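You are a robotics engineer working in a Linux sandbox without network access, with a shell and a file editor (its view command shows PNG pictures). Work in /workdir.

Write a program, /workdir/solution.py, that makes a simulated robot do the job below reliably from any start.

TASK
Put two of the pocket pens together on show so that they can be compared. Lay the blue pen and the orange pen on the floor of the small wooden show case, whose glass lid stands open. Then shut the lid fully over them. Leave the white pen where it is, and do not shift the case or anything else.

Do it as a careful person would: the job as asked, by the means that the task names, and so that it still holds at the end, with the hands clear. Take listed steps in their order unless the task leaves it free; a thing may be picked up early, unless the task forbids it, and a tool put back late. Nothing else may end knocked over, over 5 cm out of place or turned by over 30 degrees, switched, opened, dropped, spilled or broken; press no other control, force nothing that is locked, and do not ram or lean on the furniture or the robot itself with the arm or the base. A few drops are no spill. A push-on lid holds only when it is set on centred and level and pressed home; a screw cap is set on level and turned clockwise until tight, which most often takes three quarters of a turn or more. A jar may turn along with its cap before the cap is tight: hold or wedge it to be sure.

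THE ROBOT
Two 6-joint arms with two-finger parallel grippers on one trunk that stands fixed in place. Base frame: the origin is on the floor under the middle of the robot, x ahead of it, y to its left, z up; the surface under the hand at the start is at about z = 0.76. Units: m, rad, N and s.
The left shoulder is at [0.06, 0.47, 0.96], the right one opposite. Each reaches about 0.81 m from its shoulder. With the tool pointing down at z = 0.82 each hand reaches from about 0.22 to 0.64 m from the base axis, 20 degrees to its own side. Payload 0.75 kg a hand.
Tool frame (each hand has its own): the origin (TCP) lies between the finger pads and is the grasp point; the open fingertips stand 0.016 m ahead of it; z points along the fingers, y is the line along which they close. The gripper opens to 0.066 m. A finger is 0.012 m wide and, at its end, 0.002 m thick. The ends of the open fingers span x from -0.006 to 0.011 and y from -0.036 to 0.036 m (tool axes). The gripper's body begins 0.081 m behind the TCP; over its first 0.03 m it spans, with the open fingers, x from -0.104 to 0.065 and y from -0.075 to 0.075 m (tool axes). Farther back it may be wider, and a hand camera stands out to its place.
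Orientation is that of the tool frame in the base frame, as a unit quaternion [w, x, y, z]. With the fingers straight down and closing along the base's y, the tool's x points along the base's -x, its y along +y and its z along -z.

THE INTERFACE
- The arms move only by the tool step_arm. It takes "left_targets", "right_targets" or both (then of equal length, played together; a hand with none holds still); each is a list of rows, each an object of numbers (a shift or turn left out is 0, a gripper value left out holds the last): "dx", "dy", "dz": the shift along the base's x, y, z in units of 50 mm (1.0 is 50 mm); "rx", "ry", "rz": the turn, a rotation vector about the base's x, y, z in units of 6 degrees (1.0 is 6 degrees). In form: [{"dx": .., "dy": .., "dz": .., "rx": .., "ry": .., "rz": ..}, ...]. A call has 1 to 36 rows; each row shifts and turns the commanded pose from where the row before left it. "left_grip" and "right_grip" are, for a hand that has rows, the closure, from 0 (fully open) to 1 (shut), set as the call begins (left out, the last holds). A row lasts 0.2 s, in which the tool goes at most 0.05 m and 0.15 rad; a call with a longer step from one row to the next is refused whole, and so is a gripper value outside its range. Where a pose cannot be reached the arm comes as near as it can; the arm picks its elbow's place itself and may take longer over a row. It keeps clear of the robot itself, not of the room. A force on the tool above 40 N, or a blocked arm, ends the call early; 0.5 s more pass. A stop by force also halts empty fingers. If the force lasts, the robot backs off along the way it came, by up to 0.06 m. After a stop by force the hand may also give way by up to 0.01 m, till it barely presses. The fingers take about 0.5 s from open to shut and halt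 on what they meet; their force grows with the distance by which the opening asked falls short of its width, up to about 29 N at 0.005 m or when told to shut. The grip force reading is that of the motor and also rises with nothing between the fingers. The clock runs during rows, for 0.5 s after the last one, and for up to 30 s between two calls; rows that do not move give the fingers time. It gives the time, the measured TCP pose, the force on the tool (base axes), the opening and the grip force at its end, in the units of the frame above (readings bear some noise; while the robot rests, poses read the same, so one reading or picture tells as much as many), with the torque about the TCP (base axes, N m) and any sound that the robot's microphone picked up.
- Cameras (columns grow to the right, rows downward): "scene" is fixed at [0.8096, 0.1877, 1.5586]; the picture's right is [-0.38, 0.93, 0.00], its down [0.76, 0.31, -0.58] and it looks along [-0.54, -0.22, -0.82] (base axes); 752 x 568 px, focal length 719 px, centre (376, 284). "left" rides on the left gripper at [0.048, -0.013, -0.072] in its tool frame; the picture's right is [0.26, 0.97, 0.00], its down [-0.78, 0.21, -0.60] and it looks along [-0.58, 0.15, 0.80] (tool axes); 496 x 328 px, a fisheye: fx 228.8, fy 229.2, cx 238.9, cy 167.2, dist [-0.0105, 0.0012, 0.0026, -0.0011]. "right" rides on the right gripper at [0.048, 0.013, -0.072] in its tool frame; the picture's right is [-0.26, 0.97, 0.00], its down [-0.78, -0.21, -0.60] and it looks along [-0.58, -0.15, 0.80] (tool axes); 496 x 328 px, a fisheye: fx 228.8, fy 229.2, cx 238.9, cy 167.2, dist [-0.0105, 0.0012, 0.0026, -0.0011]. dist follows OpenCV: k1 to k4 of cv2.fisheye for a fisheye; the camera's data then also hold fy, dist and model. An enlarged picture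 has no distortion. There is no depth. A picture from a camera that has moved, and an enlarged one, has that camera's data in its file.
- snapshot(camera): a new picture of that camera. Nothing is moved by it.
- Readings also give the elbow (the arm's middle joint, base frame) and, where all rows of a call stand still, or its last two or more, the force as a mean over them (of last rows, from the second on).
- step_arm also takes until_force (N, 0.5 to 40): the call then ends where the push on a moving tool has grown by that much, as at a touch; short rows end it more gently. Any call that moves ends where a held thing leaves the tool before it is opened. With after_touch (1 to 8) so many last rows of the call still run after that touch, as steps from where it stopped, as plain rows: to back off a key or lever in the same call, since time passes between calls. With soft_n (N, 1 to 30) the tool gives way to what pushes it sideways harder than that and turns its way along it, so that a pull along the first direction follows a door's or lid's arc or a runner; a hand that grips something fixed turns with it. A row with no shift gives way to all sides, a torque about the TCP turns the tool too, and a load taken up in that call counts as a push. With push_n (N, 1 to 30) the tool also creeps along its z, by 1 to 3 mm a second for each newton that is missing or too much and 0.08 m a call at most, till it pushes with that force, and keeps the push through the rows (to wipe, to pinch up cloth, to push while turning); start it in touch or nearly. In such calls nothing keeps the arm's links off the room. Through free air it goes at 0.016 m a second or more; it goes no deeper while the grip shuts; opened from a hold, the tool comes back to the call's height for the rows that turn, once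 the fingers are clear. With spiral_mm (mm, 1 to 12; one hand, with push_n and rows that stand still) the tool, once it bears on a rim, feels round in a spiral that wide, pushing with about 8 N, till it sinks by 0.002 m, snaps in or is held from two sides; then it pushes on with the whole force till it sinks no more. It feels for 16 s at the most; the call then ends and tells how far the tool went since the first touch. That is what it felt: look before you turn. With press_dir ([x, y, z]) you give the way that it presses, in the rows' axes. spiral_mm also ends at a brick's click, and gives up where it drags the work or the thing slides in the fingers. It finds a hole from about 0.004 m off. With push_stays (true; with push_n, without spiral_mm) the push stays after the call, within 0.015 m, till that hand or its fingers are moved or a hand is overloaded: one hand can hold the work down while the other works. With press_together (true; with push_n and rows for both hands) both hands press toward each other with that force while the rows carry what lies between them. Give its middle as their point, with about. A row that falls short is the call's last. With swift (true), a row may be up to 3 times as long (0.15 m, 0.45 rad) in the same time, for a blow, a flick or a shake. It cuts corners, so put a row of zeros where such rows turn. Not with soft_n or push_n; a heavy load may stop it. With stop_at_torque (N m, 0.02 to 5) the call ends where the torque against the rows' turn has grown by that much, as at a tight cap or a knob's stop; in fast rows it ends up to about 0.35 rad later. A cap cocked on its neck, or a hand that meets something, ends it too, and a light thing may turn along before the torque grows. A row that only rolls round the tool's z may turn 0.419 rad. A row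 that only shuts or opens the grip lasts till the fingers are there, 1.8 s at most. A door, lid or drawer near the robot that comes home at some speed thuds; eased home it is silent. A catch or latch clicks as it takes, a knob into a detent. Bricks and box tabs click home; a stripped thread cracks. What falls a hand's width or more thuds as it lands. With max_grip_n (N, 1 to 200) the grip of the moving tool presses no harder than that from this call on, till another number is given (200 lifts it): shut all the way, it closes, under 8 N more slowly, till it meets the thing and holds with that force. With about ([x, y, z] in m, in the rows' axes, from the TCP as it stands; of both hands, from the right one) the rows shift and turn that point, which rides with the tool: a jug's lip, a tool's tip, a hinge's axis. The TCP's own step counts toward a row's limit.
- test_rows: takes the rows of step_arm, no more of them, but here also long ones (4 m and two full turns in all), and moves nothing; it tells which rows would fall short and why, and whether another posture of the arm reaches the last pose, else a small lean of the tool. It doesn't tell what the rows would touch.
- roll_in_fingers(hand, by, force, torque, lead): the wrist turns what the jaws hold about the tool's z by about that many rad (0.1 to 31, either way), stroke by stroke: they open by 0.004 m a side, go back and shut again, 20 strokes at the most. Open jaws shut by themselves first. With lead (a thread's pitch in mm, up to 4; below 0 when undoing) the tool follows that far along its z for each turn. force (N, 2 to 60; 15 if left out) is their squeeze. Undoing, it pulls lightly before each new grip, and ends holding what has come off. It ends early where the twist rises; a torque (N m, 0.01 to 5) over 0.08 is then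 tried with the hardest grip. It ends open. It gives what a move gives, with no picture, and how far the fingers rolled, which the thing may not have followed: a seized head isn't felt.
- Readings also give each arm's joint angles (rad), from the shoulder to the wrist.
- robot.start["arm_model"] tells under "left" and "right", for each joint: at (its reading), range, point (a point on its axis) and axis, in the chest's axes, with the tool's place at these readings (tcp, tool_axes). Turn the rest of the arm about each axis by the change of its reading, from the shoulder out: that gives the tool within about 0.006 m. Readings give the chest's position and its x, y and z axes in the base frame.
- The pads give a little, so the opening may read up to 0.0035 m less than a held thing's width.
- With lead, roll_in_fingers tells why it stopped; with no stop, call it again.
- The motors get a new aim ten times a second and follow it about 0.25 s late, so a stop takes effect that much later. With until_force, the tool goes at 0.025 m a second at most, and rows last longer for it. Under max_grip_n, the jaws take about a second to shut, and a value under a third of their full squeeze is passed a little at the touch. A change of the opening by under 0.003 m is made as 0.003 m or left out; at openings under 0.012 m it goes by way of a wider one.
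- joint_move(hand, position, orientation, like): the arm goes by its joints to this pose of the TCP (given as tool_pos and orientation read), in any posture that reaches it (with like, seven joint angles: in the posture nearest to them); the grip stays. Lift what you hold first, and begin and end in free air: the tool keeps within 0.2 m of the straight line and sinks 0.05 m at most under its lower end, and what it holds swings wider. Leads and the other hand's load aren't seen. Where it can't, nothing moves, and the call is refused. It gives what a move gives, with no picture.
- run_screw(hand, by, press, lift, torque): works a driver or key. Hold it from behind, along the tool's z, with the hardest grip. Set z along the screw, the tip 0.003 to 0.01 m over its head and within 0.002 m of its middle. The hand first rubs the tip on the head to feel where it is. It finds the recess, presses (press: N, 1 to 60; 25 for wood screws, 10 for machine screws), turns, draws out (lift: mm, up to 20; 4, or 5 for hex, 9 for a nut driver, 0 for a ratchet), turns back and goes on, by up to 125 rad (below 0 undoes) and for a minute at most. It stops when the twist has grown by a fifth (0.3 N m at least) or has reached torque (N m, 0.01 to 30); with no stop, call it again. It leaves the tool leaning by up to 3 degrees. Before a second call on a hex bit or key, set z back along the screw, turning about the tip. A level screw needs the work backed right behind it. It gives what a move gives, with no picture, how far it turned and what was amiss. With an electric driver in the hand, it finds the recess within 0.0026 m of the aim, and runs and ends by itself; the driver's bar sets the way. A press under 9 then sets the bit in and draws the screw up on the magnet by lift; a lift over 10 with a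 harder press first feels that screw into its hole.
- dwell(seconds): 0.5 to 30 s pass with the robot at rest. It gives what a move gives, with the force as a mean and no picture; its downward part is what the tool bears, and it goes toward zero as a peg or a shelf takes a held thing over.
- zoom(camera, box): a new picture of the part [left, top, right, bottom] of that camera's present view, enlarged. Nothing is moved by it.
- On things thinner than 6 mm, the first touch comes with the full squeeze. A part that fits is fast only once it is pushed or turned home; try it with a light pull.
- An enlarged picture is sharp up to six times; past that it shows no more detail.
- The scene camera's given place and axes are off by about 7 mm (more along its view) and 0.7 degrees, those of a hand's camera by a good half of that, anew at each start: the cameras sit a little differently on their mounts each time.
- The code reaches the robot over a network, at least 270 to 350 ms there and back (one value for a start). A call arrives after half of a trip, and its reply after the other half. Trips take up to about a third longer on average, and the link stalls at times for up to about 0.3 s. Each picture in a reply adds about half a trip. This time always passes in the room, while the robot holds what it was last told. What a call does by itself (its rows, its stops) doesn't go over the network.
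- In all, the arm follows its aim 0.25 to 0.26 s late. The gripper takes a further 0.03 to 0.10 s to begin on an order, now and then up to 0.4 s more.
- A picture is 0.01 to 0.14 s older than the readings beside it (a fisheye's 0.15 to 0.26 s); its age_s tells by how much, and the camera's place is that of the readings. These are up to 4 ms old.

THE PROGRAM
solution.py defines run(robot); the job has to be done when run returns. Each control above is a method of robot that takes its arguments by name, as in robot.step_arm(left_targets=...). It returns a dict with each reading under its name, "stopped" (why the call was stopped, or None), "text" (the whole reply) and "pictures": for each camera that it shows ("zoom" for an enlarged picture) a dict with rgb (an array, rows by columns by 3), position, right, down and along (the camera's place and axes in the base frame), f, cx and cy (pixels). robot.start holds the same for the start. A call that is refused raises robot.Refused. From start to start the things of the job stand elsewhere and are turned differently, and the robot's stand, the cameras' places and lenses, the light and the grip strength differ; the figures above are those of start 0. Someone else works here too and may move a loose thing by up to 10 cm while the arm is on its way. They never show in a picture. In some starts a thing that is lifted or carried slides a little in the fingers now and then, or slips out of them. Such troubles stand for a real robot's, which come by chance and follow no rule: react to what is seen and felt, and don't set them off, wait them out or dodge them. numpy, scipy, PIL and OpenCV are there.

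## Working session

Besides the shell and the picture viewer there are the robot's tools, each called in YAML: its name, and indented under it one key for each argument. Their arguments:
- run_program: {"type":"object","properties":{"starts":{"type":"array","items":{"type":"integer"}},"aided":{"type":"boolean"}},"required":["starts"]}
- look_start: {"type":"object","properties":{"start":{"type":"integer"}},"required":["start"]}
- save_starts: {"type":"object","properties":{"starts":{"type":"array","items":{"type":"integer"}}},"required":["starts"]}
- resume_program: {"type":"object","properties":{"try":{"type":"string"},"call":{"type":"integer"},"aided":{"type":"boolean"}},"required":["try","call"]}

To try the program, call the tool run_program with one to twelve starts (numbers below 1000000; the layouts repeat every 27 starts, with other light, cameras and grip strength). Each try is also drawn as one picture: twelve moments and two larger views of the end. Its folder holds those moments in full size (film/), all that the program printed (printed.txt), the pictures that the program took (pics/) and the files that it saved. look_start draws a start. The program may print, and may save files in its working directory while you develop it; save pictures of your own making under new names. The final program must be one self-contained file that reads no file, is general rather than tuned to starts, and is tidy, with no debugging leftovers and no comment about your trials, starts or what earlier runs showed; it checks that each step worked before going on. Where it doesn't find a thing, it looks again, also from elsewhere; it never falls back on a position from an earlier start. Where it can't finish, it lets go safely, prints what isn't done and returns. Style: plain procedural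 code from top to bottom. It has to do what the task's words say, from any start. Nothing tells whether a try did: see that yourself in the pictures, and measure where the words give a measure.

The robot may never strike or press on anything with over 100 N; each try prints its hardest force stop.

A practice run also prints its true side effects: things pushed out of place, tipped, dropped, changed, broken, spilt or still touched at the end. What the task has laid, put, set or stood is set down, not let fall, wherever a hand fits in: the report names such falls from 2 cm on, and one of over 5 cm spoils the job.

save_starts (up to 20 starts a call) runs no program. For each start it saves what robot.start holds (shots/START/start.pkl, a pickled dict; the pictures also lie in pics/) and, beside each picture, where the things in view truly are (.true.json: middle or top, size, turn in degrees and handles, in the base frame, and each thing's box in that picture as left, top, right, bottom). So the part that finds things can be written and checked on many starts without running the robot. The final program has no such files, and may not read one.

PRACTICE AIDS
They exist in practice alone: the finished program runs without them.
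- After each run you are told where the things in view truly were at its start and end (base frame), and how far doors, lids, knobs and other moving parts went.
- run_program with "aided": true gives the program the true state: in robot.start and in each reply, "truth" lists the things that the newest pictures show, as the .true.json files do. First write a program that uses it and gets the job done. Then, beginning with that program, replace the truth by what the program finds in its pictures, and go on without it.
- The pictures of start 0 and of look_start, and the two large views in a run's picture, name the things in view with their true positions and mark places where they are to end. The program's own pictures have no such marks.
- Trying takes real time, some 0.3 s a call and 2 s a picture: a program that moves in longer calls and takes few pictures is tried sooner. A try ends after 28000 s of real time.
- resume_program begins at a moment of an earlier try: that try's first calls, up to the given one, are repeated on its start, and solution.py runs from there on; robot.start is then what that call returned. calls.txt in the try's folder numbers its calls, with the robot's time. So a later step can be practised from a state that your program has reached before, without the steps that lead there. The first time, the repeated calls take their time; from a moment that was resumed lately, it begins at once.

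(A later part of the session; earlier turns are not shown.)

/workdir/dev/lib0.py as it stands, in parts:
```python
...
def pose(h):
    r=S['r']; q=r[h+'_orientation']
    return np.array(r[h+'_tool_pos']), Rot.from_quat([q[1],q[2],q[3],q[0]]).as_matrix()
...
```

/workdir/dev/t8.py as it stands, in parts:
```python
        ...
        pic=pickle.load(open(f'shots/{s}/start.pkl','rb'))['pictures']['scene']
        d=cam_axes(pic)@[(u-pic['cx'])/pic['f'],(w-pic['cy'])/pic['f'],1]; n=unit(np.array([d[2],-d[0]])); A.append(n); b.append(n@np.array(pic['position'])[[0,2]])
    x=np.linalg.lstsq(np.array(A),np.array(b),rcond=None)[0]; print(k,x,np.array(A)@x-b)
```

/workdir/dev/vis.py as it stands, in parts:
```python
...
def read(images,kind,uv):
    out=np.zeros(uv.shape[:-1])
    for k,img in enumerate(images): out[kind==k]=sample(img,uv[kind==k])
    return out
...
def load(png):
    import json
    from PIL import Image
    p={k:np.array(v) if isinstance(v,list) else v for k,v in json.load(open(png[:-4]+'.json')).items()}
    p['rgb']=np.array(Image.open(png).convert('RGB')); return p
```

```bash
mkdir -p /workdir/src; cd /workdir/src; cat > a_geometry.py <<'E'
"""Lay the blue and the orange pen in the show case, then ease its lid shut.

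A pose is [x, y, z, heading, lean, roll]: the tool points down with its camera looking along the
heading, leans back from the heading by lean, and is tipped to the side by roll.
The case's frame has its origin on the table under the case's middle and x toward the hinge.
A box is (centre, axes, half sizes).
"""
import cv2
import numpy as np
from scipy.ndimage import map_coordinates
from scipy.spatial.transform import Rotation

DEG = np.pi / 180
UP = np.array([0.0, 0.0, 1.0])
TABLE = 0.76

CASE_HALF = np.array([0.056, 0.0732])
FLOOR_HALF = np.array([0.0477, 0.065])
FLOOR_Z, RIM_Z = 0.0056, 0.0235
HINGE = np.array([0.057, 0.0, 0.026])
LID_OPEN, LID_LENGTH, LID_BAR, TAB_END = 100 * DEG, 0.1135, 0.011, 0.128

PEN_HALF = np.array([0.055, 0.006, 0.0055])
BARREL = (-0.053, 0.035)
SLIDER = (-0.003, 0.021)

SIDE = {"left": 1, "right": -1}
JOINTS = [0, 1, 3, 4, 5, 6]
JOINT_PLAY = np.array([0.0035, 0.017, 0.007, 0.003, 0.005, 0.004])
REACH, WRIST = 0.58, 0.2
WIDE, PICK_OPENING, RELEASE_OPENING, LID_OPENING = 0.066, 0.030, 0.021, 0.046
PAD_X, TIP_Z = 0.0028, 0.0165
FINGER_SECTIONS = [(0, 0.005, 0.003), (0.01, 0.009, 0.007), (0.02, 0.012, 0.012), (0.04, 0.019, 0.021),
                   (0.062, 0.029, 0.029), (0.075, 0.027, 0.029), (0.095, 0.022, 0.027)]


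# ---------------------------------------------------------------- geometry

def rotation(vector):
    return cv2.Rodrigues(np.array(vector, float))[0]


def rotation_vector(matrix):
    return Rotation.from_matrix(matrix).as_rotvec()


def about_z(angle):
    return rotation([0, 0, angle])


def level(heading):
    return np.array([np.cos(heading), np.sin(heading), 0.0])


def unit(v):
    return v / np.linalg.norm(v, axis=-1, keepdims=True)


def wrap(angle, period=2 * np.pi):
    return (angle + period / 2) % period - period / 2


def grid(*axes):
    return np.stack(np.meshgrid(*axes, indexing="ij"), -1).reshape(-1, len(axes))


def span(half, step):
    return np.linspace(-half, half, 2 * int(round(half / step)) + 1)


def tool_axes(pose):
    return about_z(pose[3]) @ rotation([pose[5], 0, 0]) @ rotation([0, -pose[4], 0]) * [-1, 1, -1]


def raised(pose, height):
    return pose + [0, 0, height, 0, 0, 0]


def box(low, high, origin=np.zeros(3), axes=np.eye(3)):
    low, high = np.array(low), np.array(high)
    return origin + axes @ (low + high) / 2, axes, (high - low) / 2


def box_distance(points, centre, axes, half):
    beyond = np.abs((points - centre) @ axes) - half
    return np.linalg.norm(np.maximum(beyond, 0), axis=-1) + np.minimum(beyond.max(-1), 0)


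def lid_axes(angle):
    """Along the lid from its hinge, along the hinge, and out of the lid's top."""
    c, s = np.cos(angle), np.sin(angle)
    return np.array([[-c, 0, s], [0, -1, 0], [s, 0, c]]).T


def lid_bars(angle):
    a, b, y, w = 0.0018, LID_LENGTH, CASE_HALF[1], LID_BAR
    bars = [(a, a + w, -y, y), (b - w, b, -y, y), (a, b, -y, w - y), (a, b, y - w, y)]
    return [box([a0, y0, 0.0014], [a1, y1, 0.008], HINGE, lid_axes(angle)) for a0, a1, y0, y1 in bars]


def case_walls():
    (x, y), (X, Y) = FLOOR_HALF, CASE_HALF
    walls = [(-X, -x, -Y, Y), (x, X, -Y, Y), (-X, X, -Y, -y), (-X, X, y, Y)]
    return [box([x0, y0, FLOOR_Z], [x1, y1, RIM_Z]) for x0, x1, y0, y1 in walls]


def finger_sections(opening, side):
    """Points on cross-sections of one finger, from its tip back, in the tool frame."""
    return np.array([grid(PAD_X + span(w, w / 2), side * (opening / 2 + np.linspace(0, t, 3)), [TIP_Z - back])
                     for back, w, t in FINGER_SECTIONS])


def hand_points(opening):
    """Points on the fingers, their rail, both camera housings and the wrist, in the tool frame."""
    parts = [finger_sections(opening, side).reshape(-1, 3) for side in (-1, 1)]
    parts.append(grid(span(0.027, 0.018), span(0.075, 0.015), [-0.077, -0.106]))
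    parts.append(grid(np.linspace(-0.104, -0.04, 5), span(0.022, 0.015), [-0.088, -0.115, -0.14]))
    parts.append(grid([0.04, 0.064], span(0.025, 0.015), [-0.072, -0.1]))
    parts.append(grid(span(0.035, 0.035), span(0.035, 0.035), [-0.13, -0.16, -0.19, -0.22]))
    return np.vstack(parts)


E
cat > b_vision.py <<'E'
# ---------------------------------------------------------------- pictures

def camera_pose(picture):
    return np.c_[picture["right"], picture["down"], picture["along"]], np.array(picture["position"])


def pixels(picture, camera, points):
    p = (points - camera[1]) @ camera[0]
    if picture.get("model") == "fisheye":
        radius = np.maximum(np.hypot(p[..., 0], p[..., 1]), 1e-9)
        angle = np.arctan2(radius, p[..., 2])
        scale = angle * np.polyval([*picture["dist"][::-1], 1], np.minimum(angle, 1.4) ** 2) / radius
    else:
        scale = 1 / np.maximum(p[..., 2], 1e-4)
    return np.stack([picture["cx"] + picture["f"] * scale * p[..., 0],
                     picture["cy"] + picture.get("fy", picture["f"]) * scale * p[..., 1]], -1)


def sample(image, uv):
    return map_coordinates(image, [uv[..., 1], uv[..., 0]], order=1, mode="nearest")


def picture_mask(picture, mount=None, opening=None):
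    """1 where the picture shows the room, 0 on its border and, for a hand's camera, on the fingers."""
    rows, columns = picture["rgb"].shape[:2]
    mask = np.ones((rows, columns), np.uint8)
    if mount is not None:
        for side in (-1, 1):
            uv = np.round(pixels(picture, mount, finger_sections(opening, side))).astype(np.int32)
            for near, far in zip(uv, uv[1:]):
                cv2.fillConvexPoly(mask, cv2.convexHull(np.r_[near, far]), 0)
        mask = cv2.erode(mask, np.ones((7, 7), np.uint8))
    if picture.get("model") == "fisheye":
        v, u = np.mgrid[:rows, :columns]
        mask[np.hypot(u - picture["cx"], v - picture["cy"]) > 1.03 * picture["f"]] = 0
    mask[:2] = mask[-2:] = mask[:, :2] = mask[:, -2:] = 0
    return mask.astype(np.float32)


def make_view(picture, camera, mask):
    """A picture with its camera's pose, its mask and its colours as shares of the table's colour."""
    rgb = cv2.GaussianBlur(picture["rgb"].astype(np.float32), (0, 0), 0.6)
    uv = pixels(picture, camera, grid(np.arange(0.28, 0.58, 0.006), span(0.36, 0.006), [TABLE]))
    uv = np.round(uv[sample(mask, uv) > 0.99]).astype(int)
    colours = rgb[uv[:, 1], uv[:, 0]] if len(uv) > 100 else rgb[mask > 0]
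    brightness, warmth = colours.sum(1), colours[:, 0] / (colours[:, 2] + 1)
    colours = colours[(brightness >= 0.6 * np.percentile(brightness, 90)) & (warmth >= np.percentile(warmth, 20))]
    wood = np.percentile(colours, 60, axis=0) if len(colours) else rgb.max((0, 1))
    return dict(picture, camera=camera, mask=mask, shares=(rgb / (wood + 1e-3)).astype(np.float32))


# ---------------------------------------------------------------- fitting a shape's edges to a picture

def hidden(boxes, eye, points):
    """Whether the line of sight through each point meets one of the boxes."""
    met = np.zeros(len(points), bool)
    for centre, axes, half in boxes:
        start, ray = (eye - centre) @ axes, (points - eye) @ axes
        ray[np.abs(ray) < 1e-9] = 1e-9
        a, b = (-half - start) / ray, (half - start) / ray
        met |= np.minimum(a, b).max(1) < np.maximum(a, b).min(1)
    return met


def outline(boxes, eye, others=()):
    """Points along the boxes' long edges that stand against the background, and the way out from each."""
    points, outward = [], []
    for centre, axes, half in boxes:
        e = (eye - centre) @ axes
        for k, si, sj in grid([0, 1, 2], [-1, 1], [-1, 1]):
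            i, j = (k + 1) % 3, (k + 2) % 3
            if half[k] < 0.02 or (si * e[i] > half[i]) == (sj * e[j] > half[j]):
                continue
            along = span(half[k] - 0.005, 0.004)
            p = np.zeros((len(along), 3))
            p[:, k], p[:, i], p[:, j] = along, si * half[i], sj * half[j]
            d = unit(np.cross(np.eye(3)[k], p - e))
            points.append(centre + p @ axes.T)
            outward.append(d * np.sign(d[:, i] * si + d[:, j] * sj)[:, None] @ axes.T)
    points, outward, every = np.vstack(points), np.vstack(outward), [*boxes, *others]
    free = ~hidden(every, eye, points + 0.002 * outward) & ~hidden(every, eye, points + 0.005 * outward)
    return points[free], outward[free]


def case_edges(eye, angle):
    """The case's outline (kind 0) and, under an open lid, the border of its felt (kind 1)."""
    lid = lid_bars(angle)
    p, d = outline([box([*-CASE_HALF, 0], [*CASE_HALF, RIM_Z]), *lid], eye)
    outer = ((p[:, 0] > 0.001 - CASE_HALF[0]) | (p[:, 2] > RIM_Z + 0.001)) & (p[:, 2] > 0.001)
    q, e = outline(case_walls(), eye, lid)
    inner = (np.abs(q[:, :2]) < FLOOR_HALF + 1e-4).all(1) & (angle > 60 * DEG)
    return np.r_[p[outer], q[inner]], np.r_[d[outer], e[inner]], np.repeat([0, 1], [outer.sum(), inner.sum()])


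def case_images(view):
    """For each kind of edge, an image that is dark on the case's wood and bright beside it."""
    shares = np.maximum(view["shares"], 0)
    felt = np.clip(0.65 * np.sqrt(shares[..., 2]) - 1.3 * np.sqrt(shares[..., 0]), -0.5, 0) + 0.5
    return [np.minimum(shares[..., 1:].min(2), 1), felt]


def finger_edges(eye):
    """The outline of the open fingers' ends."""
    points, outward = [], []
    for side in (-1, 1):
        corners = np.array([[0.0131, 0.02, -0.04], [0.0046, 0.004, 0], [0.0046, 0, 0], [-0.0046, 0, 0],
                            [-0.02, 0.0046, -0.04]])
        corners = (corners + [PAD_X, WIDE / 2, TIP_Z]) * [1, side, 1]
        for k, count, end in [(0, 14, 0.06), (2, 5, 0.15), (3, 10, 0.06)]:
            edge = corners[k + 1] - corners[k]
            p = corners[k] + np.linspace(end, 1 - end, count)[:, None] * edge
            d = unit(np.cross(edge, p - eye))
            points.append(p)
            outward.append(d * np.sign(((p - [0, side * (WIDE / 2 + 0.005), -0.01]) * d).sum(1))[:, None])
    return np.vstack(points), np.vstack(outward), np.zeros(sum(map(len, points)), int)


def sample_kinds(images, kinds, uv):
    values = np.zeros(uv.shape[:-1])
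    for k, image in enumerate(images):
        values[kinds == k] = sample(image, uv[kinds == k])
    return values


def edge_contrast(view, images, edges, camera, shifts, depth):
    """The mean contrast across a shape's edges for each shift of the shape."""
    points, outward, kinds = edges
    moved, out = points[:, None] + shifts, depth * outward[:, None]
    a, b = pixels(view, camera, moved + out), pixels(view, camera, moved - out)
    seen = sample(view["mask"], a) * sample(view["mask"], b)
    contrast = np.clip(sample_kinds(images, kinds, a) - sample_kinds(images, kinds, b), -0.3, 0.5)
    return (seen * contrast).sum(0) / (seen.sum(0) + 0.15 * len(points) + 1e-6)


def nearest_edges(view, images, kinds, uv, normals, reach):
    """How far along each normal the picture steps from dark to bright, whether it does, and whether it is in view."""
    steps = span(np.ceil(reach) + 2, 0.5)
    lines = uv[:, None] + steps[:, None] * normals[:, None]
    values, shown = sample_kinds(images, kinds, lines), sample(view["mask"], lines) > 0.99
    rise, steps, i = values[:, 6:] - values[:, :-6], steps[3:-3], np.arange(len(uv))
    merit = rise * np.exp(-0.25 * (steps / reach) ** 2) * (values[:, :-6] < 0.6) * shown[:, 6:] * shown[:, :-6]
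    k = np.clip(merit.argmax(1), 1, len(steps) - 2)
    k = np.clip(k + np.argmax([rise[i, k - 1], rise[i, k], rise[i, k + 1]], 0) - 1, 1, len(steps) - 2)
    a, b, c = rise[i, k - 1], rise[i, k], rise[i, k + 1]
    offsets = steps[k] + 0.5 * np.clip(0.5 * (a - c) / np.minimum(a - 2 * b + c, -1e-6), -1, 1)
    seen = sample(view["mask"], uv - 2 * normals) * sample(view["mask"], uv + 2 * normals) > 0.99
    return offsets, seen & (b > 0.1), seen


def fit_edges(view, images, edges_from, camera, prior, spread, reaches):
    """Move the camera, in the shape's frame, till the shape's edges lie on the picture's.

    Gives the camera, the number of edge points that fit and their share of those in view.
    """
    stiffness = 1 / np.repeat(spread, 3) ** 2
    for reach in reaches:
        points, outward, kinds = edges_from(camera[1])
        uv = pixels(view, camera, points)
        normals = unit(pixels(view, camera, points + 1e-4 * outward) - uv)
        offsets, found, seen = nearest_edges(view, images, kinds, uv, normals, reach)
        slopes = np.stack([((pixels(view, camera, points @ rotation(d[3:]).T + d[:3]) - uv) * normals).sum(1) / 1e-5
                           for d in 1e-5 * np.eye(6)], 1)
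        turn = prior[0] @ camera[0].T
        drift, step = np.r_[prior[1] - turn @ camera[1], rotation_vector(turn)], np.zeros(6)
        for scale in (reach, reach / 2, max(1.2, reach / 3)):
            weighted = slopes.T * found / (1 + ((offsets - slopes @ step) / scale) ** 2) ** 2 / 9
            step = np.linalg.solve(weighted @ slopes + np.diag(stiffness), weighted @ offsets - stiffness * drift)
        back = rotation(-step[3:])
        camera = back @ camera[0], back @ (camera[1] - step[:3])
    fitting = (found & (np.abs(offsets - slopes @ step) < 1.5)).sum()
    return camera, fitting, fitting / max(seen.sum(), 1)


def fit_mount(picture, rgb, mount):
    """A hand camera's true place on the gripper, from the open fingers, and the number of points that fit."""
    brightness = cv2.GaussianBlur(rgb.astype(np.float32).max(2), (0, 0), 0.6)
    images = [np.minimum(brightness / (np.percentile(brightness[:200, 100:400], 70) + 1), 1)]
    view, steps = dict(picture, mask=picture_mask(picture)), span(0.012, 0.0015)
    shifts = grid(steps, steps, steps)
    shift = shifts[edge_contrast(view, images, finger_edges(mount[1]), mount, shifts, 0.0012).argmax()]
    return fit_edges(view, images, finger_edges, (mount[0], mount[1] - shift), mount, [0.005, 0.004], [5, 4, 3, 3])[:2]


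def in_case_frame(case, camera):
    return case["axes"].T @ camera[0], case["axes"].T @ (camera[1] - case["origin"])


def search_case(view, case, half, step, turns):
    """The best match of the case within half of its given place: (contrast, case)."""
    images, shifts, best = case_images(view), grid(span(half[0], step), span(half[1], step), [0]), (-1, case)
    for turn in turns:
        turned = dict(case, axes=about_z(turn) @ case["axes"])
        camera = in_case_frame(turned, view["camera"])
        edges = [part[::2] for part in case_edges(camera[1], case["lid"])]
        contrast = edge_contrast(view, images, edges, camera, shifts, max(0.003, 0.7 * step))
        if contrast.max() > best[0]:
            best = contrast.max(), dict(turned, origin=case["origin"] + turned["axes"] @ shifts[contrast.argmax()])
    return best


def fit_case(view, case, half=0.03):
    """The camera's true pose in the frame of a case that stands near its given place, or None."""
    case = search_case(view, case, (half, half), 0.003, np.array([-4, 0, 4]) * DEG)[1]
    camera = in_case_frame(case, view["camera"])
    per_metre = view["f"] / np.linalg.norm(camera[1])
    reaches = [max(2.5, r * per_metre) for r in (0.008, 0.008, 0.006, 0.004, 0.003, 0.002, 0.002)]
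    camera, fitting, share = fit_edges(view, case_images(view), lambda eye: case_edges(eye, case["lid"]),
                                       camera, camera, [0.012, 0.05], reaches)
    return camera if fitting >= 50 and share >= 0.55 else None


def find_case(view):
    """The open case anywhere on the table before the robot, or None."""
    middle = dict(origin=np.array([0.42, 0.0, TABLE]), axes=np.eye(3), lid=LID_OPEN)
    case = search_case(view, middle, (0.18, 0.26), 0.008, span(32 * DEG, 8 * DEG))[1]
    fitted = fit_case(view, case, 0.012)
    if fitted is None:
        return None
    axes = view["camera"][0] @ fitted[0].T
    eye, sight = view["camera"][1], -axes @ fitted[1]
    return dict(case, origin=eye + sight * (TABLE - eye[2]) / sight[2], axes=about_z(rotation_vector(axes)[2]))


# ---------------------------------------------------------------- finding a pen

def colour_image(view, colour):
    red, green, blue = np.moveaxis(view["shares"], 2, 0)
    if colour == "white":
        return np.clip(np.minimum(blue - 1.08 * red, green - 0.75), 0, 0.2) * 2
    return np.clip(blue - 1.8 * red if colour == "blue" else red - 1.5 * blue, 0, 0.4)


def search_pen(view, colour, centre, half):
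    """The level bar of this colour that stands out most within half of the centre: (contrast, place, heading)."""
    step = 0.002
    xs, ys = span(half[0], step), span(half[1], step)
    places = centre + grid(xs, ys, [0]).reshape(len(xs), len(ys), 3)
    uv = pixels(view, view["camera"], places)
    seen = sample(view["mask"], uv)
    tint = sample(colour_image(view, colour), uv) * seen
    dx, dy = np.meshgrid(span(0.046, step), span(0.046, step), indexing="ij")
    best = (-1, centre, 0)
    for heading in np.arange(0, 180, 6) * DEG:
        along, across = dx * np.cos(heading) + dy * np.sin(heading), dy * np.cos(heading) - dx * np.sin(heading)
        means = []
        for middle, width, unseen in [(0, 0.004, 0.25), (-0.014, 0.004, 0.02), (0.014, 0.004, 0.02)]:
            band = ((np.abs(along) < 0.042) & (np.abs(across - middle) < width)).astype(np.float32)
            total, area = (cv2.filter2D(a, -1, band, borderType=cv2.BORDER_CONSTANT) for a in (tint, seen))
            means.append(total / (area + unseen * band.sum()))
        contrast = means[0] - np.maximum(means[1], means[2])
        if contrast.max() > best[0]:
            best = contrast.max(), places.reshape(-1, 3)[contrast.argmax()], heading
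    return best


def pen_strip(view, image, centre, heading):
    """The image and the mask on a level strip along a pen, in steps of a millimetre."""
    along, across = span(0.085, 0.001), span(0.013, 0.001)
    places = centre + along[:, None, None] * level(heading) + across[:, None] * level(heading + np.pi / 2)
    uv = pixels(view, view["camera"], places)
    return along, across, sample(image, uv), sample(view["mask"], uv) > 0.99


def centre_line(view, colour, centre, heading):
    """Lay a line that runs roughly along a pen on the middle of its barrel."""
    image = colour_image(view, colour)
    for _ in range(3):
        along, across, tint, seen = pen_strip(view, image, centre, heading)
        on = seen & (tint > max(0.03, 0.4 * np.percentile(tint * seen, 93)))
        rows = (on.sum(1) >= 4) & seen[:, 5:-5].all(1)
        if rows.sum() < 15:
            break
        middles = (across[on.argmax(1)] + across[::-1][on[:, ::-1].argmax(1)]) / 2
        for _ in range(2):
            slope, offset = np.polyfit(along[rows], middles[rows], 1)
            misfit = np.abs(middles - offset - slope * along)
            rows &= misfit <= max(0.001, np.percentile(misfit[rows], 75))
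        centre, heading = centre + offset * level(heading + np.pi / 2), heading + np.arctan(slope)
    return centre, heading


def match_pen(view, colour, centre, heading, ways, scales):
    """Slide a pen's pattern of barrel, slider and tip along a line, either way round and at these scales."""
    along, across, tint, seen = pen_strip(view, colour_image(view, colour), centre, heading)
    core = np.abs(across) < 0.0035
    tint = np.minimum(tint / max(0.05, 0.7 * np.percentile(tint[:, core], 85)), 1)[:, core].mean(1)
    shares = np.stack([pen_strip(view, view["shares"][..., k], centre, heading)[2] for k in range(3)], -1)
    inner = shares[:, np.abs(across) < 0.0015].mean(1)
    unlike = np.minimum(*[np.linalg.norm(inner - shares[:, edge].mean(1), axis=1) for edge in ([0, 1], [-2, -1])])
    solid, shown = np.minimum(unlike / 0.25, 1), seen[:, core].all(1)
    tries = grid(span(0.035, 0.001), ways, scales)
    at = (along - tries[:, :1]) * tries[:, 1:2] / tries[:, 2:]
    barrel, slider, whole = (np.clip(np.minimum(at - a, b - at) / 0.003 + 0.5, 0, 1)
                             for a, b in (BARREL, SLIDER, (-0.056, 0.05)))
    misfit = (tint - barrel + 0.6 * slider) ** 2 @ shown + 0.4 * (solid - whole) ** 2 @ (shown & seen.all(1))
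    best = (misfit + 30 * (tries[:, 2] - 1) ** 2).argmin()
    shift, way, scale = tries[best]
    return dict(centre=centre + shift * level(heading), heading=heading + np.pi * (way < 0), scale=scale,
                seen=barrel[best] @ shown / barrel[best].sum(), misfit=misfit[best] / max(whole[best] @ shown, 1))


def find_pen(view, colour, centre, half):
    """A pen that lies with its axis at the centre's height: its middle, the heading of its tip and more; or None."""
    contrast, place, heading = search_pen(view, colour, centre + 0.003 * UP, half)
    if contrast < 0.06:
        return None
    if colour == "white":
        return dict(centre=place - 0.003 * UP, heading=heading)
    pen = match_pen(view, colour, *centre_line(view, colour, place, heading), [-1, 1], np.arange(0.76, 1.35, 0.02))
    pen.update(centre=pen["centre"] - 0.003 * UP, contrast=contrast)
    return pen if pen["seen"] > 0.3 else None


E
cd /workdir; cat > dev/t9.py <<'E'
import pickle,json,sys,time,numpy as np,cv2
exec(open('src/a_geometry.py').read()+open('src/b_vision.py').read())
np.set_printoptions(precision=1,suppress=True,linewidth=200)
for s in range(int(sys.argv[1]),int(sys.argv[2])):
    st=pickle.load(open(f'shots/{s}/start.pkl','rb')); pic=st['pictures']['scene']
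    T={t['name']:t for t in json.load(open(f'shots/{s}/pics/000_scene.true.json'))['things']}
    t0=time.time(); v=make_view(pic,camera_pose(pic),picture_mask(pic)); case=find_case(v); t1=time.time()
    if case is None: out='NO CASE'; d=np.zeros(2)
    else: d=(case['origin']-T['show case']['centre'])[:2]; out=f"case {d*1000} {rotation_vector(case['axes'])[2]/DEG:.1f}"
    for col in ['blue','orange','white']:
        p=find_pen(v,col,np.array([.42,0,.7655]),(.24,.42)); t=T.get(col+' slider pen')
        if p is None or t is None: out+=f' | {col} {p is not None} {t is not None}'; continue
        out+=f" | {((p['centre']-t['centre'])[:2]-d)*1000} {wrap(p['heading']-t['yaw']*DEG,np.pi if col=='white' else 2*np.pi)/DEG:.0f}"
        if col!='white': out+=f" c{p['contrast']:.2f} s{p['scale']:.2f} m{p['misfit']:.2f}"
    print(s,f'{t1-t0:.1f} {time.time()-t1:.1f}',out)
E
python3 dev/t9.py 0 40
```

```text
0 0.6 2.3 case [-0.5  0.5] -0.3 | [1.4 1.5] 1 c0.25 s1.00 m0.08 | [0.5 4.9] -1 c0.20 s1.00 m0.17 | [-5.5  3.5] 0
1 0.8 2.3 case [ 6.  -3.8] 0.5 | [-2.8  6.8] 1 c0.30 s1.00 m0.12 | [5.2 1. ] 1 c0.30 s1.00 m0.13 | [-12.    4.8] 0
2 0.5 2.4 case [-12.5   9.5] 0.7 | [2.8 1.5] 0 c0.19 s0.98 m0.06 | [ 2.6 -0.3] 0 c0.16 s0.94 m0.13 | [-7.5  2.5] 0
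3 0.7 2.4 case [  5.  -15.3] 0.1 | [3.9 2.2] 0 c0.28 s1.02 m0.12 | [ 0.5 -6.6] -0 c0.24 s1.00 m0.13 | [31.   5.3] 6
4 0.5 2.5 case [-4.9  1. ] -0.2 | [0.  3.6] -1 c0.18 s1.00 m0.11 | [ 4.3 -1.1] -3 c0.18 s0.98 m0.15 | [ 160.9 -284. ] -78
5 0.5 2.4 case [-4.7  9.3] 0.0 | [ 1.7 -4. ] -0 c0.28 s1.00 m0.09 | [4.2 1. ] 0 c0.27 s1.00 m0.07 | [-7.3  3.7] 0
6 0.5 2.3 case [-10.1   6.1] -0.4 | [3.8 1.5] -1 c0.25 s1.00 m0.09 | [ 4.6 -1.4] 2 c0.25 s1.00 m0.07 | [-5.9  6.9] 0
7 0.7 2.3 case [-9.2 -2.9] 0.2 | [-4.9 -1.8] 1 c0.31 s1.00 m0.15 | [-0.8  3. ] 1 c0.28 s0.98 m0.11 | [-6.8  2.9] 0
8 0.5 2.4 case [-16.6   3.2] -0.2 | [4.3 1.4] -0 c0.25 s1.00 m0.08 | [ 2.9 -1.1] 0 c0.17 s1.00 m0.12 | [-5.4  4.8] 0
9 0.5 2.4 case [-11.9  12.1] -0.1 | [ 3.3 -0.4] 1 c0.29 s1.02 m0.16 | [ 5.6 -0.6] 0 c0.24 s1.00 m0.14 | [-8.1  1.9] -6
10 0.6 2.4 case [  5.7 -29.2] 0.7 | [2.1 2.3] 1 c0.21 s1.02 m0.08 | [ 5.3 -4.8] 0 c0.28 s1.00 m0.10 | [-5.7  5.2] 0
11 0.5 2.4 case [-2.3 -2.2] 0.1 | [2.7 2.1] 0 c0.29 s0.98 m0.19 | [ 6.5 -2.6] 1 c0.22 s0.98 m0.10 | [-5.7 -3.8] 0
12 0.5 2.5 case [-11.2   0.1] 0.2 | [-0.4 -2. ] 0 c0.29 s1.00 m0.15 | [ 5.8 -1.9] 2 c0.28 s0.98 m0.10 | [-7.8  1.9] 0
13 0.5 2.5 case [-5.6  4.3] -0.3 | [ 1.  -3.2] -0 c0.24 s0.98 m0.17 | [ 4.7 -2.9] -0 c0.13 s0.96 m0.19 | [-6.4 -2.3] 0
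14 0.8 2.5 case [-4.9 11.7] 0.2 | [-0.6  1. ] -1 c0.26 s1.00 m0.10 | [3.9 2.9] 1 c0.28 s0.98 m0.07 | [ 230.9 -291.7] -78
15 0.6 2.5 case [ 1.1 -6.9] -1.1 | [ 0.9 -3.3] -0 c0.29 s1.00 m0.09 | [ 0.4 -4.9] 0 c0.22 s1.00 m0.14 | [ 0.9 -4.1] -6
16 0.6 2.3 case [2.9 1.2] 0.1 | [-0.6 -1.8] -0 c0.26 s1.00 m0.10 | [ 1.6 -5.2] 0 c0.25 s1.00 m0.06 | [-0.9  2.8] 0
17 0.8 2.5 case [-4.8  3.5] -0.2 | [0.7 3.4] -0 c0.28 s1.00 m0.14 | [-2.2 -0.6] -0 c0.26 s0.98 m0.14 | [ 104.8 -349.5] 84
18 0.5 2.4 case [ -3.4 -10. ] 0.0 | [ 4.6 -0.5] -0 c0.22 s1.00 m0.10 | [-0.3 -0.6] -1 c0.24 s1.00 m0.10 | [-6.6  2. ] 0
19 0.5 2.4 case [ 8.9 22.4] -0.3 | [ 2.7 -4.2] -0 c0.21 s0.98 m0.16 | [2.9 2.8] 0 c0.25 s0.96 m0.11 | [ -82.9 -230.4] -90
20 0.5 2.4 case [-11.8   6.5] -0.1 | [-22.2  -6.7] 176 c0.21 s0.76 m0.15 | [ 11.1 -10.8] -180 c0.17 s0.98 m0.11 | [-10.2  -2.5] -6
21 0.5 2.3 case [-4.2 17.1] -0.9 | [-2.4  6.3] 0 c0.25 s1.02 m0.10 | [ 0.8 -3.6] -0 c0.24 s1.02 m0.08 | [-5.8  7.9] 0
22 0.4 2.3 case [-9.1  1.8] 0.2 | [4.4 1.9] -0 c0.25 s1.00 m0.12 | [-0.9  3.1] -1 c0.28 s1.00 m0.13 | [-6.9  2.2] 0
23 0.8 2.3 case [ 4.  11.9] 0.3 | [-1.7 -0.3] 1 c0.22 s1.00 m0.10 | [-1.8 -4.6] 1 c0.23 s0.98 m0.13 | [-2.  -0.9] 0
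24 0.5 2.3 case [-14.6   9.7] -0.2 | [4.2 4.3] -0 c0.29 s1.00 m0.08 | [ 6.6 -4.5] 1 c0.27 s1.00 m0.11 | [ 164.6 -437.7] 78
25 0.5 2.4 case [-14.9 -14.5] 0.1 | [2.7 3.2] -0 c0.23 s0.98 m0.10 | [1.5 1.5] -1 c0.23 s1.00 m0.09 | [-5.1  1.5] 0
26 0.6 2.3 case [-7.7 18.7] -0.2 | [0.7 2.3] -1 c0.26 s0.96 m0.12 | [ 7.6 -4.7] 1 c0.22 s1.00 m0.10 | [-6.3  8.3] 0
27 0.4 2.3 case [-7.6 -7.2] 0.4 | [ 5.6 -7.5] 1 c0.20 s0.96 m0.08 | [4.6 7.4] -1 c0.26 s0.98 m0.11 | [ 171.6 -146.8] 84
28 0.5 2.6 case [-0.7  9.6] 0.6 | [1.7 2.4] 1 c0.29 s0.98 m0.14 | [4.  2.8] -0 c0.25 s0.96 m0.15 | [-7.3  1.4] 0
29 0.5 2.6 case [-8.8 -0.3] -0.7 | [3.1 1.3] -0 c0.23 s1.00 m0.09 | [ 5.  -2.8] 0 c0.22 s0.98 m0.12 | [-5.2  4.3] 0
30 0.5 2.7 case [10.2 -8.7] 0.3 | [ 1.8 -2.7] -0 c0.24 s0.98 m0.11 | [ 3.1 -0.3] -0 c0.28 s0.98 m0.11 | [-6.2 -3.3] 0
31 0.6 2.7 case [ 7.6 -5.8] -0.0 | [-1.7  1.8] -0 c0.25 s1.00 m0.09 | [ 5.  -2.1] -2 c0.20 s0.98 m0.09 | [-3.6  2.8] 0
32 0.8 2.7 case [5.6 6.6] -0.4 | [-2.8 -1.9] -1 c0.29 s1.00 m0.11 | [-0.4 -4.7] -2 c0.27 s0.96 m0.13 | [-143.6  132.4] -90
33 0.7 2.6 case [8.6 6.3] -0.5 | [ 3.2 -2. ] -2 c0.30 s1.00 m0.13 | [2.4 1.3] -0 c0.27 s0.98 m0.09 | [-6.6  2.7] 0
34 0.5 2.7 case [-4.9 10.7] -0.3 | [-1.2  2.5] 0 c0.28 s1.00 m0.12 | [-0.7  3.6] -0 c0.22 s0.98 m0.12 | [-5.1  1.3] -6
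35 0.6 3.0 case [-16.3   9.3] -0.1 | [3.4 2.3] -1 c0.23 s1.00 m0.09 | [ 6.6 -5.3] -0 c0.11 s1.00 m0.21 | [ 166.3 -471.3] 84
36 0.9 2.7 case [-4.   0.2] 0.4 | [ 0.6 -5.1] -0 c0.29 s1.00 m0.16 | [-0.7  6.7] 0 c0.18 s0.96 m0.14 | [268.  -54.2] -36
37 0.9 2.9 case [-1.5  9.1] 0.4 | [ 5.4 -1.3] 0 c0.23 s1.00 m0.06 | [-1.5 -2. ] 0 c0.27 s0.96 m0.13 | [-2.5 -1.1] 0
38 0.5 2.8 case [-10.4 -12.7] 0.1 | [8.7 3.6] 0 c0.31 s1.00 m0.14 | [ 4.9 -6.8] -1 c0.29 s1.00 m0.08 | [-3.6  2.7] 0
39 0.5 2.9 case [-0.7 -6.6] 0.0 | [-1.6 -4.2] 1 c0.30 s1.00 m0.16 | [6.5 0.5] 2 c0.26 s0.98 m0.10 | [-8.3 -3.4] 0
```

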